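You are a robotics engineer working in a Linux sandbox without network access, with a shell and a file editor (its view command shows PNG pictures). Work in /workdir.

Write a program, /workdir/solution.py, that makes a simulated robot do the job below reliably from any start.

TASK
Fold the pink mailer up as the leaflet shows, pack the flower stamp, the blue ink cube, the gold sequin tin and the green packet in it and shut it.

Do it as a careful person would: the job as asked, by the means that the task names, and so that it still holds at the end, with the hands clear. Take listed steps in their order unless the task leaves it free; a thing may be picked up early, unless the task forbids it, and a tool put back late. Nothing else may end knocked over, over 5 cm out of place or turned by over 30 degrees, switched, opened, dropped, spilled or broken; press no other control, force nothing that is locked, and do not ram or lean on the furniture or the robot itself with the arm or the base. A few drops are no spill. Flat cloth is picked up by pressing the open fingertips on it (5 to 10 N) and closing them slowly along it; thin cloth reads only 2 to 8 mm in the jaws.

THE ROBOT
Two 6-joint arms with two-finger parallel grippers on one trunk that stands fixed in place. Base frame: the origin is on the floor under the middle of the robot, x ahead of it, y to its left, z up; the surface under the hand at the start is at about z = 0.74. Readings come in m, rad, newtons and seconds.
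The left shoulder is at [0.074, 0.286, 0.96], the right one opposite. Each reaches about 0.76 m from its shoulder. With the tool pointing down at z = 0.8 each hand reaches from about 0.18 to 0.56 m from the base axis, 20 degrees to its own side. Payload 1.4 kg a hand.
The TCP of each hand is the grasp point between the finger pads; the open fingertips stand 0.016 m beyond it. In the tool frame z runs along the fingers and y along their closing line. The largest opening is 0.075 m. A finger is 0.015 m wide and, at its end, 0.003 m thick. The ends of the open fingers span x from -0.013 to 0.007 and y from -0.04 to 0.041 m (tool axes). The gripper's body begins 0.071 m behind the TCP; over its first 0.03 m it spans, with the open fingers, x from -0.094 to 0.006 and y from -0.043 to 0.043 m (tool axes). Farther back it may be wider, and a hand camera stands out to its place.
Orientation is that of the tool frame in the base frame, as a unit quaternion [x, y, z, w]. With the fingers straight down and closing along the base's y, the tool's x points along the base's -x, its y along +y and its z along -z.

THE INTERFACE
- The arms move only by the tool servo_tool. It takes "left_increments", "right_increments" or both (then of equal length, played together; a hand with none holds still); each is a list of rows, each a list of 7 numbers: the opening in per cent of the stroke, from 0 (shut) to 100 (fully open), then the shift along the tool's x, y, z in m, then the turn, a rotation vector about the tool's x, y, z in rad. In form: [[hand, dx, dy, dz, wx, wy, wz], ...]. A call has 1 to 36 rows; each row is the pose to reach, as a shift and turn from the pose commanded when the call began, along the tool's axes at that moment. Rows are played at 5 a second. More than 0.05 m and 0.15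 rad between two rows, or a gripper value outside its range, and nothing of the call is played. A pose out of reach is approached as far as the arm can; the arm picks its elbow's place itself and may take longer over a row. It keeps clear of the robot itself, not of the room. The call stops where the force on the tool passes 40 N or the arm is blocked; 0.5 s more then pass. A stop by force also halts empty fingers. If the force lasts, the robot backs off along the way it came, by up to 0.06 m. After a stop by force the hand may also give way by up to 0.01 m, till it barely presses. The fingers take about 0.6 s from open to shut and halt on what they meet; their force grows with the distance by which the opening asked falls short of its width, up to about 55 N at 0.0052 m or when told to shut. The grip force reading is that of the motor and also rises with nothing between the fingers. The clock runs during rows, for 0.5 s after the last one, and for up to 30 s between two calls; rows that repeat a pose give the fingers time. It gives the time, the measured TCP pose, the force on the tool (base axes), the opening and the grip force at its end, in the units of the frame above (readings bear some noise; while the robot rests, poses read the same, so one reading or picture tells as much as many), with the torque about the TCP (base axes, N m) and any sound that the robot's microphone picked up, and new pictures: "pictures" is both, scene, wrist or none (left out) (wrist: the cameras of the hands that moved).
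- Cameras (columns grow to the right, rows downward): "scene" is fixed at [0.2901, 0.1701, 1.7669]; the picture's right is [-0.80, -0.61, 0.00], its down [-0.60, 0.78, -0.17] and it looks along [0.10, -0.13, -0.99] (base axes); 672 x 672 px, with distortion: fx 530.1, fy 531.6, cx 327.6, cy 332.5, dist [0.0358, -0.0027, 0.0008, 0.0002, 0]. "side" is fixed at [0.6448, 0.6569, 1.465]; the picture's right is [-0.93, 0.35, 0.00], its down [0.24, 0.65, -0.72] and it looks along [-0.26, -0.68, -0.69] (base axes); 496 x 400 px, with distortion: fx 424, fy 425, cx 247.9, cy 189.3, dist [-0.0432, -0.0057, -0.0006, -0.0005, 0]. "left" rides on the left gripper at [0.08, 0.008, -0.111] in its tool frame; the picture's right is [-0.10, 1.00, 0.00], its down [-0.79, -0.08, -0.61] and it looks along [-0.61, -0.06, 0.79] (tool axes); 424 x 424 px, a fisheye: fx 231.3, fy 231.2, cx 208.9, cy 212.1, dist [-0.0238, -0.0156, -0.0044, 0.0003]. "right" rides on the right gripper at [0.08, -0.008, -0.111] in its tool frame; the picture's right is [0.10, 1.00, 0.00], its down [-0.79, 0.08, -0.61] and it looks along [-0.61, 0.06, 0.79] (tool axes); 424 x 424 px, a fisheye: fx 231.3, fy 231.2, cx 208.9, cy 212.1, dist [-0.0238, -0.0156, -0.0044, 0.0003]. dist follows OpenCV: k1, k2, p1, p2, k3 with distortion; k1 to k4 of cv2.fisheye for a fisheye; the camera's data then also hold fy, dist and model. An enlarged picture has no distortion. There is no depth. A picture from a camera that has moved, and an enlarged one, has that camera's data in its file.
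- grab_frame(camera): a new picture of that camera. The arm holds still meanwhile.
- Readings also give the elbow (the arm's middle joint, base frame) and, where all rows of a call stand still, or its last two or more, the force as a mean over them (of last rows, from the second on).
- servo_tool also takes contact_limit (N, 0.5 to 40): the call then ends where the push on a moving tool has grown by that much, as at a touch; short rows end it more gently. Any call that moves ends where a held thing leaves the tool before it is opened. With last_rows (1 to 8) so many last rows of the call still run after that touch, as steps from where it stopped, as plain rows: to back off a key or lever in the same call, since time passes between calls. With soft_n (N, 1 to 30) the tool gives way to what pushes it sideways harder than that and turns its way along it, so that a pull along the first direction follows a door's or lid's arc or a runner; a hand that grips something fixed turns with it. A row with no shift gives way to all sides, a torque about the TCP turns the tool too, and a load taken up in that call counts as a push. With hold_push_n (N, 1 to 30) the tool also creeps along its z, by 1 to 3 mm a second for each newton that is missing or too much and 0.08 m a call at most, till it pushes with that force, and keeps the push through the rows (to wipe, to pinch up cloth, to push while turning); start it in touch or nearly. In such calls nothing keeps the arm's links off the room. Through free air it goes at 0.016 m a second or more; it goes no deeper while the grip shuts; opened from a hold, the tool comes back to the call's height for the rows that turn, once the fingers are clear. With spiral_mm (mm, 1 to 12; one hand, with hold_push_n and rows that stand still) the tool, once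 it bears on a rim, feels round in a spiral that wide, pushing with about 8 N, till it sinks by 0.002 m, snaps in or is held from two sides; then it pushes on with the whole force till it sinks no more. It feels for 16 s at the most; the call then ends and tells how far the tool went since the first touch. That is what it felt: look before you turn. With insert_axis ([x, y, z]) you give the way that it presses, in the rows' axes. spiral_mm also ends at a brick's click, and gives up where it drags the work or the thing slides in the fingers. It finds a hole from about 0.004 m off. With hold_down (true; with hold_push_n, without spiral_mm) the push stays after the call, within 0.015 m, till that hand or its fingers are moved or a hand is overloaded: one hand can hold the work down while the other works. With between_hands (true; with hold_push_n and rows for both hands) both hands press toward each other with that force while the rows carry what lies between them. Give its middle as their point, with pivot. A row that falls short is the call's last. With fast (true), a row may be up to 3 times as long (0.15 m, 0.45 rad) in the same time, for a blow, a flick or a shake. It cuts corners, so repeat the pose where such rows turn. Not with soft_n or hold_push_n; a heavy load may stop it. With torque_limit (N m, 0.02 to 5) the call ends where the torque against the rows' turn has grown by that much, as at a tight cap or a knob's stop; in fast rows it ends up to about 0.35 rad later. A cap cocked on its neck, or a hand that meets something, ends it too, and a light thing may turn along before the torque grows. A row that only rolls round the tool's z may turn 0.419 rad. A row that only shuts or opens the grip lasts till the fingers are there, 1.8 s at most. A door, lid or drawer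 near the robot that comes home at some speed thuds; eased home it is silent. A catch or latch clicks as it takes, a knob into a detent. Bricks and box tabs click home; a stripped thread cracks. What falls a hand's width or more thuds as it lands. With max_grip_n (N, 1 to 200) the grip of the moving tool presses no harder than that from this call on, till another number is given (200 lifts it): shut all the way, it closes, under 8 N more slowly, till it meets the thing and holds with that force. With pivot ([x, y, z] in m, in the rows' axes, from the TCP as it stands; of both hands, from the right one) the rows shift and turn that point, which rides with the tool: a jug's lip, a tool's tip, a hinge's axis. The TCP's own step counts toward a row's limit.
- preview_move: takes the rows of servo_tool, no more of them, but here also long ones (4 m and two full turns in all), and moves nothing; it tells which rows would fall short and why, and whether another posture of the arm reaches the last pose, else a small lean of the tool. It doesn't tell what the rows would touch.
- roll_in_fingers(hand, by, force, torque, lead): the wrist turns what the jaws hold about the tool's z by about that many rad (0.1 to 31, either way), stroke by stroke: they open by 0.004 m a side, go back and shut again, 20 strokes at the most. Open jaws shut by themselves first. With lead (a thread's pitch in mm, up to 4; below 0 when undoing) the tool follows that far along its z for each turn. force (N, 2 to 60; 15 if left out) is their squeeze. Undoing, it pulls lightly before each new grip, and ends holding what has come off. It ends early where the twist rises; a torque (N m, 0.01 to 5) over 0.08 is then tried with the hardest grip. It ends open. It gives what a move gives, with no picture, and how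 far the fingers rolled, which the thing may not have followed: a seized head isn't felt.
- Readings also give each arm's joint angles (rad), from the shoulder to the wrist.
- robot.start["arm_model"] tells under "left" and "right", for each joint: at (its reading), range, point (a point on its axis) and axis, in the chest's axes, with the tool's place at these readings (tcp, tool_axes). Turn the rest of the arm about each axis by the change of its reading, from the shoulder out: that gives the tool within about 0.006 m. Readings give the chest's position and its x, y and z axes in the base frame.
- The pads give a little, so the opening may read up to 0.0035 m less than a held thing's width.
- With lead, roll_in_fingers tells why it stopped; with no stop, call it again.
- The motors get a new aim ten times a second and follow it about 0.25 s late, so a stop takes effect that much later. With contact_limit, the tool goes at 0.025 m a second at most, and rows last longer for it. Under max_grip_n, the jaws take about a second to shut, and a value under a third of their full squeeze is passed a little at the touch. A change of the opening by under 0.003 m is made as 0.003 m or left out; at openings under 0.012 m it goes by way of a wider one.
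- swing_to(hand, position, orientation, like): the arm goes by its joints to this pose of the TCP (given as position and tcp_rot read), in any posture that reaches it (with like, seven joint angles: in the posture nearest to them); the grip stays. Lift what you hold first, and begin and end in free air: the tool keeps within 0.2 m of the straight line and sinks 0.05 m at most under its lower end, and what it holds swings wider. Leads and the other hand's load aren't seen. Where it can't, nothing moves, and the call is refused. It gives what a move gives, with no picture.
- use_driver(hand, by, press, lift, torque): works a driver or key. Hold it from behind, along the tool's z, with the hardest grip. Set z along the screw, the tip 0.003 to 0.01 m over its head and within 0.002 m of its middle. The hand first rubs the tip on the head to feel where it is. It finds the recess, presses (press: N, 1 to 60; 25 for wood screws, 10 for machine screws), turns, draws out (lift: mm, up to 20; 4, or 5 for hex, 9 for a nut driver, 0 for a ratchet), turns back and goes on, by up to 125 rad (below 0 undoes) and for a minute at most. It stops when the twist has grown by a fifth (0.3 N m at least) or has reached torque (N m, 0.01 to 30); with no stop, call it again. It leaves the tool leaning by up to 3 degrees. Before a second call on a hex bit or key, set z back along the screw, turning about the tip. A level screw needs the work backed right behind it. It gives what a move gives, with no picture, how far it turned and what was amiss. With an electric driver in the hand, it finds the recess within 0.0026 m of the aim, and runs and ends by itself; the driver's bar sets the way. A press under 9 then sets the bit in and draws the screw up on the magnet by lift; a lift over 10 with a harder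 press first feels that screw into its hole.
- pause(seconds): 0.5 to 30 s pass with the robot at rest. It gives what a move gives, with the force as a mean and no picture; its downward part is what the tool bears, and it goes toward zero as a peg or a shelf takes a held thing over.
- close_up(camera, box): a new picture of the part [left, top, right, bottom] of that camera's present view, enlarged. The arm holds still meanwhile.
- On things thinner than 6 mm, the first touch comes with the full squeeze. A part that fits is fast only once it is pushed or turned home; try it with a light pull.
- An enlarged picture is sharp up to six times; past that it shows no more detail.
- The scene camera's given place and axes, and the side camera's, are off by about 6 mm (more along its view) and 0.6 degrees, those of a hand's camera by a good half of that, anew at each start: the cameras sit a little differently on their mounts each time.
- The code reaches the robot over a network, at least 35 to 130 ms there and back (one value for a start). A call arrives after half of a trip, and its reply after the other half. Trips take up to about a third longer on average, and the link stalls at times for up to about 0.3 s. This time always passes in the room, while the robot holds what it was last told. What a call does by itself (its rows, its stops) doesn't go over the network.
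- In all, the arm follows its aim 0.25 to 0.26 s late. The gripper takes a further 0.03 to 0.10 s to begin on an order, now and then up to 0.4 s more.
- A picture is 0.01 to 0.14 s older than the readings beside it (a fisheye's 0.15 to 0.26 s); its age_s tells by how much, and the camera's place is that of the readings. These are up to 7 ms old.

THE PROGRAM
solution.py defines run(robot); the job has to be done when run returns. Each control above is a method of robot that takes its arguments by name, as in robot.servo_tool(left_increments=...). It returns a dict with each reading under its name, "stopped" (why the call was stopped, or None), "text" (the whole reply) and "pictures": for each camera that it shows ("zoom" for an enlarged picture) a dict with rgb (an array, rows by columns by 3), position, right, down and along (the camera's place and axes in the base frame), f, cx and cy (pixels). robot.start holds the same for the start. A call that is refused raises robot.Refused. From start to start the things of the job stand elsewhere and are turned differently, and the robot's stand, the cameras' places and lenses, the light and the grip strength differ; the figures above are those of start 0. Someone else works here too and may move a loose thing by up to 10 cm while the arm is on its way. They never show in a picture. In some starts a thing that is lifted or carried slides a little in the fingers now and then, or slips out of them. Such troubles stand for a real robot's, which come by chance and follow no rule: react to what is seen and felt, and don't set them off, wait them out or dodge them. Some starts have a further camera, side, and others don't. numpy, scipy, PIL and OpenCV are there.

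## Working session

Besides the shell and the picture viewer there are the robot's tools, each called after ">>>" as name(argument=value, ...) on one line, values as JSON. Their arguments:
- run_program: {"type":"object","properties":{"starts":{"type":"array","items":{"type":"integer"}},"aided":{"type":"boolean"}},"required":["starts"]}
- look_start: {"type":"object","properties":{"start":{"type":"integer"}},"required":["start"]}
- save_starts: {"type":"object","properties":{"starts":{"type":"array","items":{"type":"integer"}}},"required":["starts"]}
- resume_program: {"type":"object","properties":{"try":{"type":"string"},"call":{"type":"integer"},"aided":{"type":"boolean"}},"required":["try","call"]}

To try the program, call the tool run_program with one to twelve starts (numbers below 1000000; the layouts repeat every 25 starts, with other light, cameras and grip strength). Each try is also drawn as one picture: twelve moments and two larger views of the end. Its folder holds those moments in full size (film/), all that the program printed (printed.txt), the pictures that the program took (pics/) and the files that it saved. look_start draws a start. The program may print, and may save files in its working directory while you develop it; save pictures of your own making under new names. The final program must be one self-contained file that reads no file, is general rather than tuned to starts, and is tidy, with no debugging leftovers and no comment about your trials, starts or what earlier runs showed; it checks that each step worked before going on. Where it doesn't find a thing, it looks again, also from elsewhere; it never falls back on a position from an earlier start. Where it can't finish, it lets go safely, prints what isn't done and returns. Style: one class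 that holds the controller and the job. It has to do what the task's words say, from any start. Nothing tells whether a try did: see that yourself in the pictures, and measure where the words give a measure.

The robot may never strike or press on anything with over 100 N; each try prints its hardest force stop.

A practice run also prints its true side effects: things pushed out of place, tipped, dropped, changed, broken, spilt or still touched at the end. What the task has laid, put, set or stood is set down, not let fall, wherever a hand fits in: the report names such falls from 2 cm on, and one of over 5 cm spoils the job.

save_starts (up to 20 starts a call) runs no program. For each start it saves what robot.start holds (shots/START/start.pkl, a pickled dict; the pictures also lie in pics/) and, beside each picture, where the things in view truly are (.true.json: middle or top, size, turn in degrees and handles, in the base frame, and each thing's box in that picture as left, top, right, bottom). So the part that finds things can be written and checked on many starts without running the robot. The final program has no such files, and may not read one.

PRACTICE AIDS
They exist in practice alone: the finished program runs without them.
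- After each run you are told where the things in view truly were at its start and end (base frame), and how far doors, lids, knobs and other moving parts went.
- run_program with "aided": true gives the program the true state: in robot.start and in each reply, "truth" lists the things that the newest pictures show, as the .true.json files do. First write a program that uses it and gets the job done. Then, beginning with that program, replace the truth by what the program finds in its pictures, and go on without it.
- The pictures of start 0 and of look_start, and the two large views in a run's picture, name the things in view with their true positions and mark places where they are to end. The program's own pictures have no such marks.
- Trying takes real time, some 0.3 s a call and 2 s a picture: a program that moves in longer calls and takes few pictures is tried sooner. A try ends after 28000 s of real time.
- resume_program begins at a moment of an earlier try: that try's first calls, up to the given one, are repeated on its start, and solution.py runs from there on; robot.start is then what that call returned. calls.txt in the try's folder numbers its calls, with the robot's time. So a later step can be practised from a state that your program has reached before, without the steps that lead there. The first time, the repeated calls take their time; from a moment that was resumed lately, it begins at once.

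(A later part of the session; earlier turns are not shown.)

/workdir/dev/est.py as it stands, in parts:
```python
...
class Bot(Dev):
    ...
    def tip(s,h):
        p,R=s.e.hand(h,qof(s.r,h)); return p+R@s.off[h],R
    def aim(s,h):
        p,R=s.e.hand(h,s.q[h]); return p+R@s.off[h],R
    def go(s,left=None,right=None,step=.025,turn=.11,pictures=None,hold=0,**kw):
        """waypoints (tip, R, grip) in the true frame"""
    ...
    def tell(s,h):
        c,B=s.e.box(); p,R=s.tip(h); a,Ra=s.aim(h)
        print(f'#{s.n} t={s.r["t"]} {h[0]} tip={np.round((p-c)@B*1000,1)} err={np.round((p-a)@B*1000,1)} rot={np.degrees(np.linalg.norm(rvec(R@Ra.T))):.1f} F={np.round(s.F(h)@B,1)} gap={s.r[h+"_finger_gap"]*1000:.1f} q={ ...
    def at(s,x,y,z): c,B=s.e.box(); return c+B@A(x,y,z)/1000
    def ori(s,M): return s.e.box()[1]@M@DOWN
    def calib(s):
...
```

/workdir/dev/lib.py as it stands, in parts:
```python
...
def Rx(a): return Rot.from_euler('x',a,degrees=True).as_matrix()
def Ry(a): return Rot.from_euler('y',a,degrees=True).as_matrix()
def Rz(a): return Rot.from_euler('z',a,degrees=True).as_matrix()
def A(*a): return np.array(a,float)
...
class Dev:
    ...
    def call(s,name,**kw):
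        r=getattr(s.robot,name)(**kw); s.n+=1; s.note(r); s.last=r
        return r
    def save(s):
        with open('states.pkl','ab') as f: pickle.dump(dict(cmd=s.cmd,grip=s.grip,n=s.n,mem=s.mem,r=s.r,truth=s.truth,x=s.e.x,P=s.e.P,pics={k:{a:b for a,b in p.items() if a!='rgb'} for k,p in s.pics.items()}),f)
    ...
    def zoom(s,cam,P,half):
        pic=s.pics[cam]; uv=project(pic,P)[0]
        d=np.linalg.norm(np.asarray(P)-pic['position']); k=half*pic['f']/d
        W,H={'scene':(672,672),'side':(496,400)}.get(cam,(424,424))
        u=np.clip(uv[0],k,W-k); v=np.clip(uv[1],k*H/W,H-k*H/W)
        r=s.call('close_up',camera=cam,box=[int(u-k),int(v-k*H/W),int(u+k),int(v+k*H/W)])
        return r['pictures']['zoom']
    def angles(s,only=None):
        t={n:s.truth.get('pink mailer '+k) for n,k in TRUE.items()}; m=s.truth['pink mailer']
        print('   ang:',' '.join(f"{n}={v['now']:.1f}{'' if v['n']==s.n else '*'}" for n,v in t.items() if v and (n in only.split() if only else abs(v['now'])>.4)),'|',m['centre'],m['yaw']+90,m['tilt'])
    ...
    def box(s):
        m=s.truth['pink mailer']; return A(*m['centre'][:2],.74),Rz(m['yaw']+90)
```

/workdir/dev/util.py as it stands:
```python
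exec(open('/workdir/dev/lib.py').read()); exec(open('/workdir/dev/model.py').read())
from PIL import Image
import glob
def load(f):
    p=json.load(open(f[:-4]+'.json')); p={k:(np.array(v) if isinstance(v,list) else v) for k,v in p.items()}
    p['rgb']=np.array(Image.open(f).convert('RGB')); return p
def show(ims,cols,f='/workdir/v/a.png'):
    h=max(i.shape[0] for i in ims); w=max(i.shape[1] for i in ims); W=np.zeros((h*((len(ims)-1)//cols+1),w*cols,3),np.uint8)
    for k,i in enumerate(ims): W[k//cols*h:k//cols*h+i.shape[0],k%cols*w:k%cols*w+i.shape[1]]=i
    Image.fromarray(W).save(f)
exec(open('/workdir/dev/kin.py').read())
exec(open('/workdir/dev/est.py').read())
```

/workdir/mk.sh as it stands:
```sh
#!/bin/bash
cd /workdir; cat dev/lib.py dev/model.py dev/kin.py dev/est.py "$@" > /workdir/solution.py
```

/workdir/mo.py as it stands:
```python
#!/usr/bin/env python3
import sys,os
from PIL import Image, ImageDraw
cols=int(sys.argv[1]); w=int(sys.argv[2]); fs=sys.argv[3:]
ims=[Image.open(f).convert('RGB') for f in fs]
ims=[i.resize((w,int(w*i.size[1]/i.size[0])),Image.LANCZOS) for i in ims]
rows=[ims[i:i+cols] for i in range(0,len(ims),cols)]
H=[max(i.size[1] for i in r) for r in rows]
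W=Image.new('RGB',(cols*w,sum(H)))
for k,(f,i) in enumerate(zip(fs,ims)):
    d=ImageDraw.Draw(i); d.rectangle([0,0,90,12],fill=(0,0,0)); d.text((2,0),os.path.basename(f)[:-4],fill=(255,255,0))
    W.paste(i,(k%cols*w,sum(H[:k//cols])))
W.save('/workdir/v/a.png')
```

>>> resume_program(try="008_start7", call=5, aided=true)

```text
start 7: the program ran to its end; ended at 51 s after 22 calls; force stops 0; side effects: swap box is still touched; picture: runs/013_start7/film.png
truly, at the start (base frame, m): pink mailer middle [0.342, 0.081, 0.741], turned -82.0 degrees; flower stamp middle [0.481, -0.457, 0.757], turned 6.0 degrees; pink mailer inside top [0.345, 0.082, 0.743], turned -82.0 degrees; blue ink cube middle [0.48, -0.384, 0.757], turned -8.0 degrees; gold sequin tin middle [0.48, -0.31, 0.757], turned 0.0 degrees; green packet middle [0.479, -0.237, 0.757], turned 4.0 degrees; pink mailer front wall middle [0.25, 0.068, 0.741], turned to 0.0 degrees (shut 90.0, open 0.0); pink mailer right front ear middle [0.269, -0.053, 0.741], turned to -0.0 degrees (shut 90.0, open 0.0); pink mailer right outer wall middle [0.36, -0.047, 0.741], turned to 0.0 degrees (shut 90.0, open 0.0); pink mailer right wall top middle [0.365, -0.082, 0.741], turned to 0.0 degrees (shut 90.0, open 0.0); pink mailer left front ear middle [0.233, 0.189, 0.741], turned to -0.0 degrees (shut 90.0, open 0.0); pink mailer back wall middle [0.434, 0.095, 0.741], turned to -0.0 degrees (shut 90.0, open 0.0); pink mailer left outer wall middle [0.323, 0.21, 0.741], turned to 0.0 degrees (shut 90.0, open 0.0); pink mailer right inner wall middle [0.37, -0.116, 0.741], turned to 0.0 degrees (shut 90.0, open 0.0); pink mailer right back ear middle [0.45, -0.027, 0.741], turned to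 0.0 degrees (shut 90.0, open 0.0); pink mailer left wall top middle [0.318, 0.244, 0.741], turned to 0.0 degrees (shut 90.0, open 0.0)
truly, at the end (base frame, m): pink mailer middle [0.344, 0.08, 0.741], turned -81.0 degrees; flower stamp middle [0.481, -0.457, 0.757], turned 6.0 degrees; pink mailer inside top [0.348, 0.08, 0.743], turned -81.0 degrees; blue ink cube middle [0.48, -0.384, 0.757], turned -8.0 degrees; gold sequin tin middle [0.48, -0.31, 0.757], turned 0.0 degrees; green packet middle [0.479, -0.237, 0.757], turned 4.0 degrees; pink mailer front wall middle [0.252, 0.066, 0.742], turned to 1.0 degrees (shut 90.0, open 0.0); pink mailer left outer wall middle [0.324, 0.208, 0.742], turned to 0.0 degrees (shut 90.0, open 0.0); pink mailer right front ear middle [0.272, -0.055, 0.742], turned to -0.0 degrees (shut 90.0, open 0.0); pink mailer back wall middle [0.436, 0.094, 0.741], turned to 0.0 degrees (shut 90.0, open 0.0); pink mailer left back ear middle [0.415, 0.215, 0.742], turned to 0.0 degrees (shut 90.0, open 0.0); pink mailer left wall top middle [0.318, 0.243, 0.742], turned to -0.0 degrees (shut 90.0, open 0.0); pink mailer left front ear middle [0.234, 0.187, 0.742], turned to 0.0 degrees (shut 90.0, open 0.0); pink mailer right outer wall middle [0.364, -0.049, 0.742], turned to 0.0 degrees (shut 90.0, open 0.0); pink mailer left inner wall middle [0.313, 0.277, 0.742], turned to -0.0 degrees (shut 90.0, open 0.0); pink mailer right wall top middle [0.369, -0.083, 0.742], turned to -0.0 degrees (shut 90.0, open 0.0)
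truly, parts that move: pink mailer front wall turns from 90 (shut) to 0 (open) degrees: 0 at the start, 0 to 1.1 on the way, 1 at the end; pink mailer right front ear turns from 90 (shut) to 0 (open) degrees: -0 at the start, -0 to -0 on the way, -0 at the end; pink mailer right outer wall turns from 90 (shut) to 0 (open) degrees: 0 at the start, 0 to 0 on the way, 0 at the end; pink mailer right wall top turns from 90 (shut) to 0 (open) degrees: 0 at the start, 0 to 0 on the way, -0 at the end; pink mailer left front ear turns from 90 (shut) to 0 (open) degrees: -0 at the start, -0 to -0 on the way, 0 at the end; pink mailer back wall turns from 90 (shut) to 0 (open) degrees: -0 at the start, -0 to -0 on the way, 0 at the end; pink mailer left outer wall turns from 90 (shut) to 0 (open) degrees: 0 at the start, 0 to 0 on the way, 0 at the end; pink mailer right inner wall turns from 90 (shut) to 0 (open) degrees: 0 at the start, 0 to 0 on the way, 0 at the end
1] err=[-0.1  0.6  2.1] rot=0.2 F=[1.  1.5 6.3] gap=44.8 q=[ 1.14  0.75  1.72  0.68  1.7  -0.64]
#13 t=28.5 r tip=[-127.2  -44.4    0.3] err=[-0.2  0.6  4.3] rot=0.2 F=[-1.  -1.2 11. ] gap=44.8 q=[ 1.14  0.75  1.72  0.68  1.7  -0.64]
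#14 t=29.5 r tip=[-127.   -44.3    0.8] err=[-0.   0.7 -0.2] rot=0.1 F=[0.7 1.6 2.1] gap=44.8 q=[ 1.14  0.74  1.72  0.68  1.7  -0.64]
#15 t=30.6 r tip=[-121.8  -44.4    0.5] err=[-1.8  0.6 -0.5] rot=0.4 F=[-0.7 -0.3  0.5] gap=44.8 q=[ 1.13  0.76  1.7   0.69  1.7  -0.64]
   ang: front=0.0 | [0.342, 0.081, 0.741] 8.0 0
#16 t=31.9 r tip=[-120.3  -45.4    1. ] err=[-7.3 -0.4  0. ] rot=1.4 F=[-1.8  0.6  0.2] gap=45.2 q=[ 1.11  0.76  1.68  0.71  1.68 -0.65]
   ang: front=0.1 | [0.343, 0.08, 0.741] 9.0 0
#17 t=32.8 r tip=[-115.8  -45.1   10.6] err=[-2.5 -0.1 -1.8] rot=0.7 F=[ 0.6  1.  -0.6] gap=44.8 q=[ 1.11  0.74  1.68  0.72  1.69 -0.66]
   ang: front=1.1 | [0.343, 0.08, 0.741] 9.0 0
#18 t=34.0 r tip=[-110.3  -44.1   25.3] err=[-1.8  1.  -2.7] rot=0.5 F=[ 0.7 -0.4 -0.5] gap=44.8 q=[ 1.1   0.72  1.64  0.78  1.69 -0.67]
   ang: front=1.1 | [0.343, 0.08, 0.741] 9.0 0
RESYNC ['right hand out of reach, approached as far as the arm can: row 3 (row 3: the arm would meet the other arm; short by 0.004 m and 0.0 rad)']
#19 t=35.2 r tip=[-103.3  -43.    37.1] err=[0. 0. 0.] rot=0.0 F=[ 1.2  0.1 -0.5] gap=44.8 q=[ 1.09  0.71  1.61  0.82  1.69 -0.68]
   ang: front=1.1 | [0.343, 0.08, 0.741] 9.0 0
RESYNC ['right hand out of reach, approached as far as the arm can: row 1 (row 1: the arm would meet the other arm; short by 0.005 m and 0.0 rad)']
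#20 t=36.0 r tip=[-103.3  -43.    37.1] err=[0. 0. 0.] rot=0.0 F=[ 1.5  0.6 -0.4] gap=44.8 q=[ 1.09  0.71  1.61  0.82  1.69 -0.68]
   ang: front=1.1 | [0.343, 0.08, 0.741] 9.0 0
RESYNC ['right hand out of reach, approached as far as the arm can: row 1 (row 1: the arm would meet the other arm; short by 0.005 m and 0.0 rad)']
#21 t=36.8 r tip=[-103.3  -43.    37.1] err=[0. 0. 0.] rot=0.0 F=[0.4 0.7 0.1] gap=44.8 q=[ 1.09  0.71  1.61  0.82  1.69 -0.68]
   ang: front=1.1 | [0.343, 0.08, 0.741] 9.0 0
RESYNC ['right hand out of reach, approached as far as the arm can: row 1 (row 1: the arm would meet the other arm; short by 0.021 m and 0.0 rad)']
#23 t=37.7 r tip=[-103.3  -43.    37.1] err=[0. 0. 0.] rot=0.0 F=[-0.8  0.2 -1.1] gap=44.8 q=[ 1.09  0.71  1.61  0.82  1.69 -0.68]
   ang: front=1.1 | [0.343, 0.08, 0.741] 9.0 0
   ang: front=1.1 | [0.343, 0.08, 0.741] 9.0 0
   ang: front=1.0 | [0.344, 0.08, 0.741] 9.0 0
```

```bash
cd /workdir; head -9 runs/013_start7/printed.txt; cat > dev/e6.py <<'E'
def run(robot):
    d=Bot(robot,('008_start7',5))
    RL=d.ori(Ry(-25)@Rz(0)); RR=d.ori(Ry(-5)@Rz(90)); O='front'
    d.go(left=[(d.at(40,-20,40),RL,60)],right=[(d.at(-100,-200,70),None,60),(d.at(-105,-150,40),RR)],hold=1)
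    d.call('grab_frame',camera='side')
E
cat > /tmp/t.py <<'E'
exec(open('/workdir/dev/util.py').read())
import pickle
s=pickle.load(open('/workdir/shots/7/start.pkl','rb'))
print(s.keys()); print(s['text'][:3000])
E
python3 /tmp/t.py; python3 mo.py 2 600 runs/013_start7/film/*1[01]*.png
```

```text
#6 t=21.0 l tip=[14.3 50.5 39.1] err=[-0.7  0.5 -0.9] rot=0.6 F=[ 0.5 -0.3 -0.7] gap=74.9 q=[ 0.39  0.3   2.3   0.22  1.13 -0.92]
#6 t=21.0 r tip=[-104.5  -44.6   39.6] err=[ 0.5  0.4 -0.4] rot=0.3 F=[-1.2 -0.8  0.4] gap=44.8 q=[ 1.14  0.67  1.69  0.78  1.7  -0.64]
#7 t=22.4 l tip=[17.2 50.4  8.1] err=[2.2 0.4 0.1] rot=0.1 F=[-1.  -0.6  0.5] gap=74.9 q=[ 0.39  0.42  2.32  0.09  1.12 -0.94]
#7 t=22.4 r tip=[-126.9  -45.     8.3] err=[ 0.1 -0.   0.3] rot=0.4 F=[-0.6 -0.4  0.3] gap=44.8 q=[ 1.14  0.73  1.71  0.7   1.7  -0.64]
#8 t=23.6 l tip=[14.5 49.5  4.4] err=[-0.6 -0.5  5.4] rot=0.8 F=[-5.5  6.9 25.9] gap=74.9 q=[ 0.39  0.43  2.32  0.09  1.11 -0.94]
#9 t=24.5 r tip=[-126.6  -44.9    4.5] err=[0.4 0.2 0.5] rot=0.2 F=[-0.7 -1.1  0.5] gap=44.8 q=[ 1.14  0.74  1.72  0.69  1.7  -0.64]
#10 t=25.5 r tip=[-126.3  -44.4    2.2] err=[0.7 0.6 0.2] rot=0.2 F=[0.  0.3 0.6] gap=44.8 q=[ 1.14  0.74  1.72  0.68  1.7  -0.64]
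#11 t=26.5 r tip=[-126.3  -44.5    1. ] err=[0.7 0.5 1. ] rot=0.2 F=[-1.5 -0.4  2.8] gap=44.8 q=[ 1.14  0.75  1.72  0.68  1.7  -0.64]
#12 t=27.5 r tip=[-127.1  -44.4    0.1] err=[-0.1  0.6  2.1] rot=0.2 F=[1.  1.5 6.3] gap=44.8 q=[ 1.14  0.75  1.72  0.68  1.7  -0.64]
dict_keys(['stopped', 'text', 't', 'left_position', 'left_tcp_rot', 'left_contact_force', 'left_torque', 'left_finger_gap', 'left_grasp_force', 'left_joint angles', 'left_elbow', 'right_position', 'right_tcp_rot', 'right_contact_force', 'right_torque', 'right_finger_gap', 'right_grasp_force', 'right_joint angles', 'right_elbow', 'chest position', 'chest axes', 'pictures', 'arm_model'])
t: 0.0
left_position: [0.272, 0.033, 0.9527]
left_tcp_rot: [0.001, 1.0, 0.0, 0.002]
left_contact_force: [0.0, 0.4, 0.1]
left_torque: [0.0, 0.01, 0.01]
left_finger_gap: 0.0749
left_grasp_force: 0.1
left_joint angles: [0.808, 0.377, 0.0, 1.484, 1.279, 1.574, 0.806]
left_elbow: [0.141, 0.2149, 1.2059]
right_position: [0.2887, -0.3198, 1.0257]
right_tcp_rot: [-0.002, 1.0, 0.003, -0.003]
right_contact_force: [0.4, -0.4, 0.0]
right_torque: [0.02, -0.04, -0.02]
right_finger_gap: 0.0749
right_grasp_force: 0.1
right_joint angles: [-0.075, 0.023, 0.0, 1.621, 1.503, 1.566, -0.079]
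right_elbow: [0.0859, -0.302, 1.2241]
chest position: [-0.0001, -0.0001, 0.9599]
chest axes: [[1.0, 0.0, 0.0], [0.0, 1.0, 0.0], [0.0, 0.0, 1.0]]
```

View /workdir/runs/013_start7/film.png

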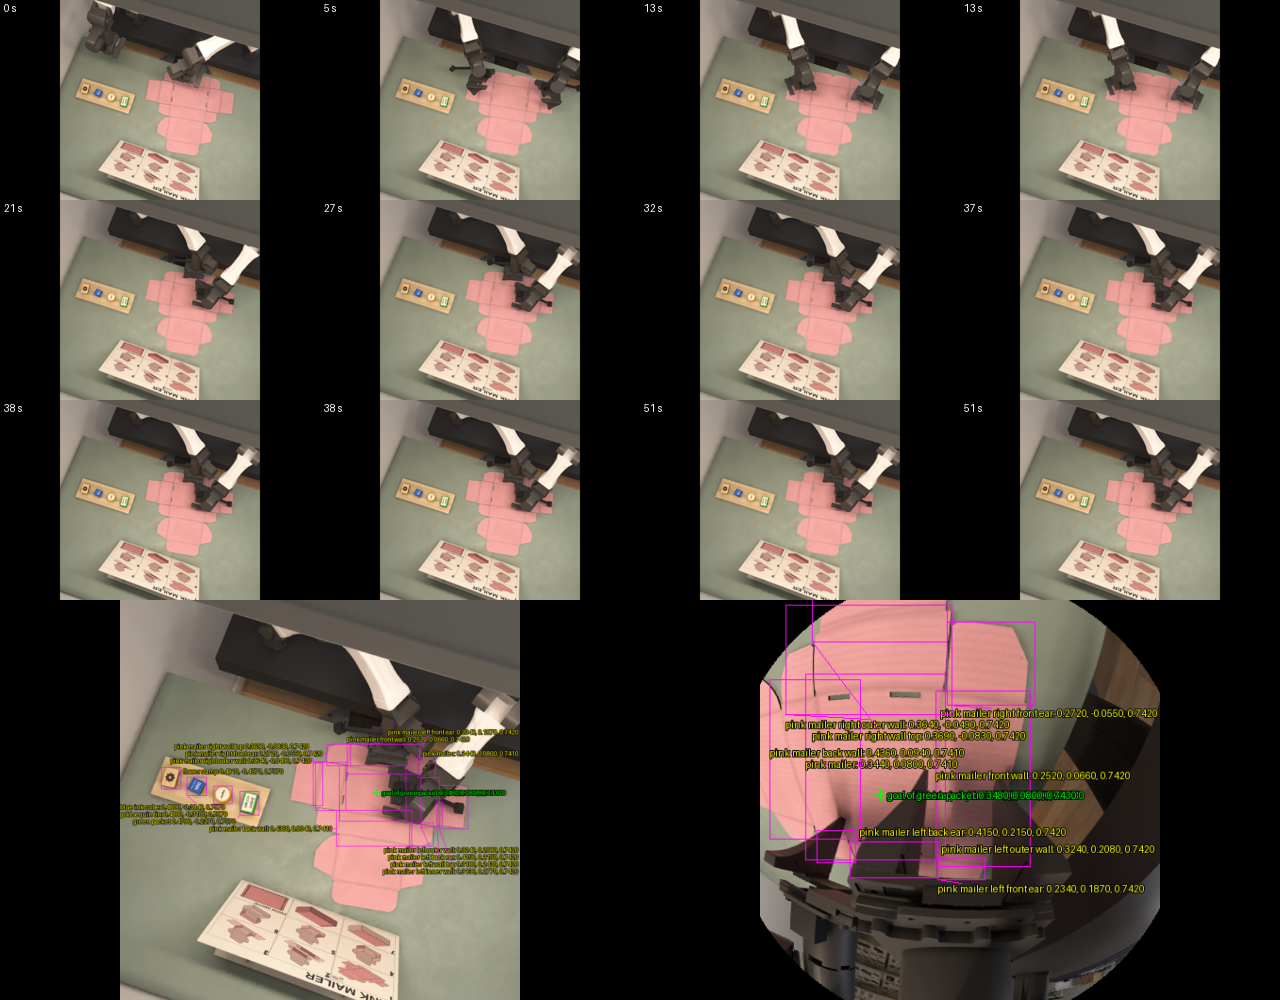

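```bash
cd /workdir; cat > dev/help.py <<'E'
SG={'left':1,'right':-1}
def loc(d,h): c,B=d.e.box(); return (d.tip(h)[0]-c)@B*1000
def laim(d,h): c,B=d.e.box(); return (d.aim(h)[0]-c)@B*1000
def both(d,*pts,M=None,g=None,hands=SG,**kw):
    w={}
    for h in hands:
        s=SG[h]; S=np.diag([1,s,1]); w[h]=[(d.at(p[0],s*p[1],p[2]),None if M is None else d.ori(S@M@S),g) for p in pts]
    return d.go(**w,**kw)
def touch(d,pts,z=4,need=2.5):
    z={h:z for h in pts}; todo=list(pts)
    for k in range(8):
        d.go(**{h:[(d.at(*pts[h],z[h]),)] for h in todo},hold=1)
        todo=[h for h in todo if loc(d,h)[2]-z[h]<need]
        if not todo: break
        for h in todo: z[h]-=2
    for h in pts:
        R=d.tip(h)[1]; d.off[h]=d.off[h]+A(0,0,loc(d,h)[2]/1000/-R[2,2])
    print('off',d.off)
E
cat > dev/e7.py <<'E'
def run(robot):
    d=Bot(robot,('008_start7',5)); O='front fearL fearR'
    both(d,(-82,150,50),M=Rx(-8),g=40)
    for h,s in SG.items(): d.off[h]=A(0,s*.015,.016)
    both(d,(-82,156,8),hold=1)
    touch(d,{h:(-82,s*156) for h,s in SG.items()})
    both(d,(-82,156,1),hold=1)
    def arc(a,k=14,dn=0): a=np.radians(a); return (-82,94.8+57*np.cos(a)-k,1.5+57*np.sin(a)-dn)
    for y in(147,137):
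        both(d,(-82,y,1),hold=1,step=.004,pictures='wrist'); d.angles(O)
    for a in(10,25,40,55,65):
        both(d,arc(a),step=.006,pictures='wrist'); d.angles(O)
    d.zoom('right',d.tip('right')[0],.03)
    d.save()
    both(d,arc(65,0,-20),pictures='both'); d.angles(O)
    for t in (2,10): d.call('pause',seconds=t); d.call('grab_frame',camera='right'); d.angles(O)
    d.save()
E
./mk.sh dev/help.py dev/e7.py
```

```text
(no output)
```

>>> resume_program(try="008_start7", call=5, aided=true)

```text
start 7: the program ran to its end; ended at 49 s after 22 calls; force stops 0; side effects: none; picture: runs/014_start7/film.png
truly, at the start (base frame, m): pink mailer middle [0.342, 0.081, 0.741], turned -82.0 degrees; flower stamp middle [0.481, -0.457, 0.757], turned 6.0 degrees; pink mailer inside top [0.345, 0.082, 0.743], turned -82.0 degrees; blue ink cube middle [0.48, -0.384, 0.757], turned -8.0 degrees; gold sequin tin middle [0.48, -0.31, 0.757], turned 0.0 degrees; green packet middle [0.479, -0.237, 0.757], turned 4.0 degrees; pink mailer front wall middle [0.25, 0.068, 0.741], turned to 0.0 degrees (shut 90.0, open 0.0); pink mailer right front ear middle [0.269, -0.053, 0.741], turned to -0.0 degrees (shut 90.0, open 0.0); pink mailer right outer wall middle [0.36, -0.047, 0.741], turned to 0.0 degrees (shut 90.0, open 0.0); pink mailer right wall top middle [0.365, -0.082, 0.741], turned to 0.0 degrees (shut 90.0, open 0.0); pink mailer left front ear middle [0.233, 0.189, 0.741], turned to -0.0 degrees (shut 90.0, open 0.0); pink mailer back wall middle [0.434, 0.095, 0.741], turned to -0.0 degrees (shut 90.0, open 0.0); pink mailer left outer wall middle [0.323, 0.21, 0.741], turned to 0.0 degrees (shut 90.0, open 0.0); pink mailer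 right inner wall middle [0.37, -0.116, 0.741], turned to 0.0 degrees (shut 90.0, open 0.0); pink mailer right back ear middle [0.45, -0.027, 0.741], turned to 0.0 degrees (shut 90.0, open 0.0); pink mailer left wall top middle [0.318, 0.244, 0.741], turned to 0.0 degrees (shut 90.0, open 0.0)
truly, at the end (base frame, m): pink mailer middle [0.343, 0.088, 0.742], turned -83.0 degrees; flower stamp middle [0.481, -0.457, 0.757], turned 6.0 degrees; pink mailer inside top [0.347, 0.089, 0.743], turned -83.0 degrees; blue ink cube middle [0.48, -0.384, 0.757], turned -8.0 degrees; gold sequin tin middle [0.48, -0.31, 0.757], turned 0.0 degrees; green packet middle [0.479, -0.237, 0.757], turned 4.0 degrees; pink mailer right front ear middle [0.267, -0.045, 0.742], turned to 0.4 degrees (shut 90.0, open 0.0); pink mailer left front ear middle [0.237, 0.198, 0.742], turned to -0.0 degrees (shut 90.0, open 0.0); pink mailer right outer wall middle [0.359, -0.041, 0.742], turned to 0.0 degrees (shut 90.0, open 0.0); pink mailer right wall top middle [0.364, -0.075, 0.742], turned to -0.0 degrees (shut 90.0, open 0.0); pink mailer left outer wall middle [0.327, 0.217, 0.742], turned to 0.0 degrees (shut 90.0, open 0.0); pink mailer front wall middle [0.251, 0.077, 0.742], turned to 0.0 degrees (shut 90.0, open 0.0); pink mailer left wall top middle [0.322, 0.252, 0.742], turned to -0.0 degrees (shut 90.0, open 0.0); pink mailer right inner wall middle [0.368, -0.109, 0.742], turned to -0.0 degrees (shut 90.0, open 0.0); pink mailer left inner wall middle [0.318, 0.286, 0.742], turned to -0.0 degrees (shut 90.0, open 0.0); pink mailer right back ear middle [0.449, -0.022, 0.742], turned to 0.0 degrees (shut 90.0, open 0.0)
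truly, parts that move: pink mailer front wall turns from 90 (shut) to 0 (open) degrees: 0 at the start, 0 to 0 on the way, 0 at the end; pink mailer right front ear turns from 90 (shut) to 0 (open) degrees: -0 at the start, -0 to 0.4 on the way, 0.4 at the end; pink mailer right outer wall turns from 90 (shut) to 0 (open) degrees: 0 at the start, 0 to 0 on the way, 0 at the end; pink mailer right wall top turns from 90 (shut) to 0 (open) degrees: 0 at the start, 0 to 0 on the way, -0 at the end; pink mailer left front ear turns from 90 (shut) to 0 (open) degrees: -0 at the start, -0 to -0 on the way, -0 at the end; pink mailer back wall turns from 90 (shut) to 0 (open) degrees: -0 at the start, -0 to -0 on the way, -0 at the end; pink mailer left outer wall turns from 90 (shut) to 0 (open) degrees: 0 at the start, 0 to 0 on the way, 0 at the end; pink mailer right inner wall turns from 90 (shut) to 0 (open) degrees: 0 at the start, 0 to 0 on the way, -0 at the end

   ang: front=0.0 fearL=-0.0 fearR=-0.0 | [0.342, 0.081, 0.741] 8.0 0
#16 t=28.7 l tip=[-81.6 136.9   4.3] err=[ 0.4 -0.1  3.3] rot=0.1 F=[0.4 0.7 0.2] gap=30.0 q=[0.34 0.27 2.55 0.24 1.44 0.52]
#16 t=28.7 r tip=[ -81.8 -139.9    1. ] err=[ 0.2 -2.9  0. ] rot=0.5 F=[-0.9 -1.1  0.5] gap=30.0 q=[0.69 0.65 1.93 0.58 1.47 0.49]
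   ang: front=0.0 fearL=-0.0 fearR=-0.0 | [0.343, 0.088, 0.741] 7.0 0
#17 t=29.7 l tip=[-82.4 137.4  14. ] err=[-0.4  0.4  2.6] rot=0.2 F=[ 0.6 -0.2  0.1] gap=30.0 q=[0.34 0.23 2.54 0.3  1.44 0.52]
#17 t=29.7 r tip=[ -80.5 -138.7   10. ] err=[ 1.5 -1.8 -1.4] rot=0.3 F=[-0.1  0.1 -0.2] gap=30.0 q=[0.69 0.62 1.92 0.6  1.47 0.49]
   ang: front=0.0 fearL=-0.0 fearR=0.4 | [0.343, 0.088, 0.742] 7.0 0
#18 t=30.9 l tip=[-82.5 132.   28.4] err=[-0.5 -0.5  2.8] rot=0.2 F=[ 0.6  0.9 -0.3] gap=30.0 q=[0.36 0.18 2.51 0.37 1.44 0.54]
#18 t=30.9 r tip=[ -82.  -134.6   24.1] err=[ 0.1 -2.1 -1.5] rot=0.3 F=[ 0.9 -0.2 -0.6] gap=30.0 q=[0.7  0.59 1.9  0.65 1.47 0.5 ]
   ang: front=0.0 fearL=-0.0 fearR=0.4 | [0.343, 0.088, 0.742] 7.0 0
#19 t=32.1 l tip=[-82.1 123.8  40.2] err=[-0.1 -0.7  2.1] rot=0.3 F=[-0.1 -0.4 -1.5] gap=30.0 q=[0.39 0.15 2.48 0.43 1.45 0.57]
#19 t=32.1 r tip=[ -82.  -126.8   35.4] err=[ 0.1 -2.3 -2.7] rot=0.2 F=[-0.1 -0.4 -0.2] gap=30.0 q=[0.72 0.58 1.87 0.7  1.47 0.52]
   ang: front=0.0 fearL=-0.0 fearR=0.4 | [0.343, 0.088, 0.742] 7.0 0
#20 t=33.3 l tip=[-82.5 113.1  50.6] err=[-0.5 -0.4  2.4] rot=0.2 F=[0.3 0.5 0.5] gap=30.0 q=[0.43 0.13 2.44 0.48 1.45 0.61]
#20 t=33.3 r tip=[ -82.1 -114.3   47. ] err=[-0.  -0.8 -1.2] rot=0.3 F=[ 0.1  0.5 -0.6] gap=30.0 q=[0.75 0.57 1.82 0.75 1.47 0.55]
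   ang: front=0.0 fearL=-0.0 fearR=0.4 | [0.343, 0.088, 0.742] 7.0 0
#21 t=34.3 l tip=[-83.  105.4  56. ] err=[-1.   0.5  2.8] rot=0.2 F=[ 0.2 -0.1 -0.2] gap=30.0 q=[0.46 0.12 2.42 0.5  1.45 0.64]
#21 t=34.3 r tip=[ -81.4 -105.5   53.1] err=[ 0.7 -0.6 -0.1] rot=0.3 F=[-0.5 -0.5  0.2] gap=30.0 q=[0.76 0.58 1.79 0.77 1.47 0.56]
   ang: front=0.0 fearL=-0.0 fearR=0.4 | [0.343, 0.088, 0.742] 7.0 0
#23 t=35.2 l tip=[-82.6 119.3  75.1] err=[-0.6  0.4  1.9] rot=0.3 F=[-0.2  0.4 -0.7] gap=30.0 q=[0.41 0.04 2.41 0.6  1.45 0.59]
#23 t=35.2 r tip=[ -81.5 -118.2   71.6] err=[ 0.5  0.6 -1.5] rot=0.3 F=[ 1.1 -0.1 -0.5] gap=30.0 q=[0.74 0.52 1.8  0.82 1.47 0.54]
   ang: front=0.0 fearL=-0.0 fearR=0.4 | [0.343, 0.088, 0.742] 7.0 0
   ang: front=0.0 fearL=-0.0 fearR=0.4 | [0.343, 0.088, 0.742] 7.0 0
   ang: front=0.0 fearL=-0.0 fearR=0.4 | [0.343, 0.088, 0.742] 7.0 0
```

```bash
cd /workdir; R=$(ls -d runs/* | tail -1); head -24 $R/printed.txt | cut -c1-100
```

```text
#6 t=17.8 l tip=[-83.4 149.7  50. ] err=[-1.4 -0.3 -0. ] rot=0.5 F=[ 0.7 -0.4 -0.7] gap=30.0 q=[0.23
#6 t=17.8 r tip=[ -81.5 -150.1   49.9] err=[ 0.5 -0.1 -0.1] rot=0.6 F=[ 0.1  0.4 -0. ] gap=30.0 q=[0
#7 t=18.9 l tip=[-82.8 155.5   6.6] err=[-0.8 -0.5 -1.4] rot=0.2 F=[-0.6 -0.3  0.6] gap=30.0 q=[0.27
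#7 t=18.9 r tip=[ -82.3 -155.9    7.7] err=[-0.3  0.1 -0.3] rot=0.3 F=[-0.1 -0.4 -0.1] gap=30.0 q=[0
#8 t=19.9 l tip=[-83.  155.1   3.2] err=[-1.  -0.9 -0.8] rot=0.2 F=[0.4 0.1 0.1] gap=30.0 q=[0.27 0.
#8 t=19.9 r tip=[ -82.4 -155.3    5. ] err=[-0.4  0.8  1. ] rot=0.4 F=[-0.4 -0.1  1. ] gap=30.0 q=[0
#9 t=20.9 l tip=[-82.4 155.3   2.1] err=[-0.4 -0.7  0.1] rot=0.2 F=[-0.6  0.5  0.6] gap=30.0 q=[0.27
#9 t=20.9 r tip=[ -82.4 -155.9    3. ] err=[-0.4  0.1  1. ] rot=0.2 F=[-0.5  0.7  0.2] gap=30.0 q=[0
#10 t=21.9 l tip=[-82.9 155.4   0.1] err=[-0.9 -0.6  0.1] rot=0.2 F=[0.6 0.7 4.2] gap=30.0 q=[0.27 0
#10 t=21.9 r tip=[ -82.4 -155.9    0.8] err=[-0.4  0.1  0.8] rot=0.2 F=[ 0.2 -0.   0.5] gap=30.0 q=[
#11 t=22.9 l tip=[-82.9 155.4   0.1] err=[-0.9 -0.6  2.1] rot=0.2 F=[-0.3  1.3  3.9] gap=30.0 q=[0.2
#11 t=22.9 r tip=[ -81.7 -155.6   -1.2] err=[0.3 0.4 0.8] rot=0.3 F=[-0.1 -0.8  1. ] gap=30.0 q=[0.6
#12 t=23.9 l tip=[-82.9 155.4   0.1] err=[-0.9 -0.6  4.1] rot=0.2 F=[0.2 0.4 2.6] gap=30.0 q=[0.27 0
#12 t=23.9 r tip=[ -82.5 -156.    -1.7] err=[-0.5 -0.   2.3] rot=0.2 F=[-0.5 -0.8  7.1] gap=30.0 q=[
#13 t=24.9 r tip=[ -82.6 -155.9   -1.7] err=[-0.6  0.1  4.3] rot=0.2 F=[ 0.7 -1.7 14. ] gap=29.6 q=[
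off {'left': array([0.    , 0.015 , 0.0161]), 'right': array([ 0.    , -0.015 ,  0.0143])}
#14 t=25.9 l tip=[-82.3 156.    3.8] err=[-0.3  0.   2.8] rot=0.2 F=[ 0.1 -0.3 -0.3] gap=30.0 q=[0.2
#14 t=25.9 r tip=[ -82.1 -156.3    0.6] err=[-0.1 -0.2 -0.4] rot=0.3 F=[0.9 0.4 1.5] gap=30.0 q=[0.6
#15 t=27.3 l tip=[-82.8 146.7   4.5] err=[-0.8 -0.3  3.5] rot=0.2 F=[-0.2 -0.1  0.5] gap=30.0 q=[0.3
#15 t=27.3 r tip=[ -82.7 -148.7    0.6] err=[-0.7 -1.7 -0.4] rot=0.2 F=[-1.1 -0.5  0.4] gap=30.0 q=[
   ang: front=0.0 fearL=-0.0 fearR=-0.0 | [0.342, 0.081, 0.741] 8.0 0
#16 t=28.7 l tip=[-81.6 136.9   4.3] err=[ 0.4 -0.1  3.3] rot=0.1 F=[0.4 0.7 0.2] gap=30.0 q=[0.34 0
#16 t=28.7 r tip=[ -81.8 -139.9    1. ] err=[ 0.2 -2.9  0. ] rot=0.5 F=[-0.9 -1.1  0.5] gap=30.0 q=[
   ang: front=0.0 fearL=-0.0 fearR=-0.0 | [0.343, 0.088, 0.741] 7.0 0
```

```bash
cd /workdir; cat > dev/e7.py <<'E'
def run(robot):
    d=Bot(robot,('008_start7',5)); O='front fearL fearR'
    both(d,(-82,150,50),M=Rx(-3),g=40)
    for h,s in SG.items(): d.off[h]=A(0,s*.015,.016 if s>0 else .0143)
    both(d,(-82,155,8),(-82,155,-4),hold=1)
    def arc(a,k=16,dn=0): a=np.radians(a); return (-82,94.8+57*np.cos(a)-k,57*np.sin(a)-dn)
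    both(d,(-82,135,-4),step=.005,hold=1)
    for z in(-2,0,3):
        both(d,(-82,135,z),step=.001,pictures='wrist'); d.angles(O)
    for a in(10,25,40,55,65):
        both(d,arc(a),step=.004,pictures='wrist'); d.angles(O)
    d.zoom('right',d.tip('right')[0],.03)
    d.save()
    both(d,arc(65,0,-20),pictures='both'); d.angles(O)
    for t in (2,10): d.call('pause',seconds=t); d.call('grab_frame',camera='right'); d.angles(O)
    d.save()
E
./mk.sh dev/help.py dev/e7.py; sed -i 's/ gap={s.r\[h+"_finger_gap"\]\*1000:.1f} q={np.round(qof(s.r,h),2)}/ gap={s.r[h+"_finger_gap"]*1000:.1f}/' dev/est.py;  ./mk.sh dev/help.py dev/e7.py
```

```text
(no output)
```

>>> resume_program(try="008_start7", call=5, aided=true)

```text
start 7: the program ran to its end; ended at 50 s after 17 calls; force stops 0; side effects: none; picture: runs/015_start7/film.png
truly, at the start (base frame, m): pink mailer middle [0.342, 0.081, 0.741], turned -82.0 degrees; flower stamp middle [0.481, -0.457, 0.757], turned 6.0 degrees; pink mailer inside top [0.345, 0.082, 0.743], turned -82.0 degrees; blue ink cube middle [0.48, -0.384, 0.757], turned -8.0 degrees; gold sequin tin middle [0.48, -0.31, 0.757], turned 0.0 degrees; green packet middle [0.479, -0.237, 0.757], turned 4.0 degrees; pink mailer front wall middle [0.25, 0.068, 0.741], turned to 0.0 degrees (shut 90.0, open 0.0); pink mailer right front ear middle [0.269, -0.053, 0.741], turned to -0.0 degrees (shut 90.0, open 0.0); pink mailer right outer wall middle [0.36, -0.047, 0.741], turned to 0.0 degrees (shut 90.0, open 0.0); pink mailer right wall top middle [0.365, -0.082, 0.741], turned to 0.0 degrees (shut 90.0, open 0.0); pink mailer left front ear middle [0.233, 0.189, 0.741], turned to -0.0 degrees (shut 90.0, open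 0.0); pink mailer back wall middle [0.434, 0.095, 0.741], turned to -0.0 degrees (shut 90.0, open 0.0); pink mailer left outer wall middle [0.323, 0.21, 0.741], turned to 0.0 degrees (shut 90.0, open 0.0); pink mailer right inner wall middle [0.37, -0.116, 0.741], turned to 0.0 degrees (shut 90.0, open 0.0); pink mailer right back ear middle [0.45, -0.027, 0.741], turned to 0.0 degrees (shut 90.0, open 0.0); pink mailer left wall top middle [0.318, 0.244, 0.741], turned to 0.0 degrees (shut 90.0, open 0.0)
truly, at the end (base frame, m): pink mailer middle [0.344, 0.104, 0.742], turned -85.0 degrees; flower stamp middle [0.481, -0.457, 0.757], turned 6.0 degrees; pink mailer inside top [0.348, 0.104, 0.743], turned -85.0 degrees; blue ink cube middle [0.48, -0.384, 0.757], turned -8.0 degrees; gold sequin tin middle [0.48, -0.31, 0.757], turned 0.0 degrees; green packet middle [0.479, -0.237, 0.757], turned 4.0 degrees; pink mailer right front ear middle [0.263, -0.026, 0.742], turned to 0.0 degrees (shut 90.0, open 0.0); pink mailer left front ear middle [0.243, 0.218, 0.742], turned to 0.0 degrees (shut 90.0, open 0.0); pink mailer right outer wall middle [0.355, -0.026, 0.742], turned to 0.0 degrees (shut 90.0, open 0.0); pink mailer front wall middle [0.252, 0.096, 0.742], turned to 0.0 degrees (shut 90.0, open 0.0); pink mailer right wall top middle [0.358, -0.06, 0.742], turned to -0.0 degrees (shut 90.0, open 0.0); pink mailer right inner wall middle [0.36, -0.095, 0.742], turned to -0.0 degrees (shut 90.0, open 0.0); pink mailer left outer wall middle [0.334, 0.233, 0.742], turned to -0.0 degrees (shut 90.0, open 0.0); pink mailer left wall top middle [0.331, 0.268, 0.741], turned to 0.0 degrees (shut 90.0, open 0.0); pink mailer left inner wall middle [0.328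, 0.302, 0.742], turned to 0.0 degrees (shut 90.0, open 0.0); pink mailer right back ear middle [0.446, -0.011, 0.742], turned to 0.0 degrees (shut 90.0, open 0.0)
truly, parts that move: pink mailer front wall turns from 90 (shut) to 0 (open) degrees: 0 at the start, 0 to 0 on the way, 0 at the end; pink mailer right front ear turns from 90 (shut) to 0 (open) degrees: -0 at the start, -0.1 to -0 on the way, 0 at the end; pink mailer right outer wall turns from 90 (shut) to 0 (open) degrees: 0 at the start, 0 to 0 on the way, 0 at the end; pink mailer right wall top turns from 90 (shut) to 0 (open) degrees: 0 at the start, 0 to 0 on the way, -0 at the end; pink mailer left front ear turns from 90 (shut) to 0 (open) degrees: -0 at the start, -0.2 to -0 on the way, 0 at the end; pink mailer back wall turns from 90 (shut) to 0 (open) degrees: -0 at the start, -0 to -0 on the way, -0 at the end; pink mailer left outer wall turns from 90 (shut) to 0 (open) degrees: 0 at the start, 0 to 0 on the way, -0 at the end; pink mailer right inner wall turns from 90 (shut) to 0 (open) degrees: 0 at the start, 0 to 0 on the way, -0 at the end
ESYNC ["left hand out of reach, approached as far as the arm can: row 7 (row 7: the arm would meet the robot's body; short by 0.003 m and 0.0 rad)"]
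#10 t=25.1 l tip=[-83.5 153.6   1.3] err=[0. 0. 0.] rot=0.0 F=[ 3.7  6.9 22.2] gap=29.3
RESYNC ["left hand out of reach, approached as far as the arm can: row 7 (row 7: the arm would meet the robot's body; short by 0.003 m and 0.0 rad)"]
#10 t=25.1 r tip=[ -83.7 -152.5    2.9] err=[0. 0. 0.] rot=0.0 F=[ 4.  -8.2 23.6] gap=29.3
   ang: front=0.0 fearL=-0.2 fearR=-0.1 | [0.341, 0.081, 0.742] 8.0 0
#11 t=29.5 l tip=[-82.3 151.2   3.9] err=[-0.3 16.2  0.9] rot=4.4 F=[ 4.4  8.9 18. ] gap=28.9
#11 t=29.5 r tip=[ -83.5 -150.2    4.8] err=[ -1.5 -15.2   1.8] rot=3.5 F=[  3.8 -11.3  22.6] gap=28.9
   ang: front=0.0 fearL=-0.1 fearR=-0.1 | [0.341, 0.081, 0.742] 8.0 0
#12 t=30.5 l tip=[-80.9 130.    6.8] err=[ 1.1 -5.  -3.1] rot=1.5 F=[ 0.6  0.2 -0.5] gap=30.0
#12 t=30.5 r tip=[ -85.2 -129.6    3.5] err=[-3.2  5.3 -6.4] rot=1.6 F=[-1.  -1.8  2.5] gap=29.6
   ang: front=0.0 fearL=0.0 fearR=-0.0 | [0.342, 0.099, 0.742] 5.0 0
#13 t=31.9 l tip=[-80.5 122.6  20.7] err=[ 1.5 -7.9 -3.4] rot=2.1 F=[-0.6  0.1 -1. ] gap=30.0
#13 t=31.9 r tip=[ -78.7 -115.1   13. ] err=[  3.3  15.3 -11.1] rot=4.0 F=[ 1.   1.1 -0.2] gap=30.0
   ang: front=0.0 fearL=0.0 fearR=0.0 | [0.344, 0.104, 0.742] 5.0 0
#14 t=33.4 l tip=[-80.1 115.5  34. ] err=[ 1.9 -6.9 -2.6] rot=2.1 F=[ 0.2  0.5 -0.8] gap=30.0
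#14 t=33.4 r tip=[ -78.3 -108.3   26.7] err=[ 3.8 14.2 -9.9] rot=4.1 F=[ 0.2 -0.1  0.1] gap=30.0
   ang: front=0.0 fearL=0.0 fearR=0.0 | [0.344, 0.104, 0.742] 5.0 0
#15 t=34.8 l tip=[-80.3 104.3  44.6] err=[ 1.7 -7.2 -2.1] rot=2.1 F=[ 0.   0.1 -1.4] gap=30.0
#15 t=34.8 r tip=[-77.2 -97.7  37.8] err=[ 4.8 13.8 -8.9] rot=4.2 F=[-0.6 -0.4 -0.3] gap=30.0
   ang: front=0.0 fearL=0.0 fearR=0.0 | [0.344, 0.104, 0.742] 5.0 0
#16 t=36.0 l tip=[-79.6  96.6  49.9] err=[ 2.4 -6.3 -1.8] rot=2.2 F=[-0.1 -0.4 -1.4] gap=30.0
#16 t=36.0 r tip=[-77.7 -88.1  44.4] err=[ 4.4 14.8 -7.3] rot=4.3 F=[-1.6 -0.4  0.1] gap=30.0
   ang: front=0.0 fearL=0.0 fearR=0.0 | [0.344, 0.104, 0.742] 5.0 0
#18 t=37.1 l tip=[-78.9 112.3  69.7] err=[ 3.1 -6.6 -1.9] rot=2.3 F=[ 1.  -0.2 -0.4] gap=30.0
#18 t=37.1 r tip=[ -78.2 -105.8   62.2] err=[ 3.8 13.1 -9.5] rot=4.2 F=[1.3 0.3 0. ] gap=30.0
   ang: front=0.0 fearL=0.0 fearR=0.0 | [0.344, 0.104, 0.742] 5.0 0
   ang: front=0.0 fearL=0.0 fearR=0.0 | [0.344, 0.104, 0.742] 5.0 0
   ang: front=0.0 fearL=0.0 fearR=0.0 | [0.344, 0.104, 0.742] 5.0 0
```

```bash
cd /workdir; cat > dev/e8.py <<'E'
def run(robot):
    d=Bot(robot); d.calib()
    both(d,(0,120,70),M=Rx(-15),hold=1)
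    d.save()
    for g in(100,50,15):
        both(d,(0,120,70),g=g,hold=3,pictures='wrist')
        for h in SG:
            d.call('close_up',camera=h,box=[120,150,300,330])
    both(d,(0,120,70),g=100,hold=3)
    d.save()
E
./mk.sh dev/help.py dev/e8.py
```

```text
(no output)
```

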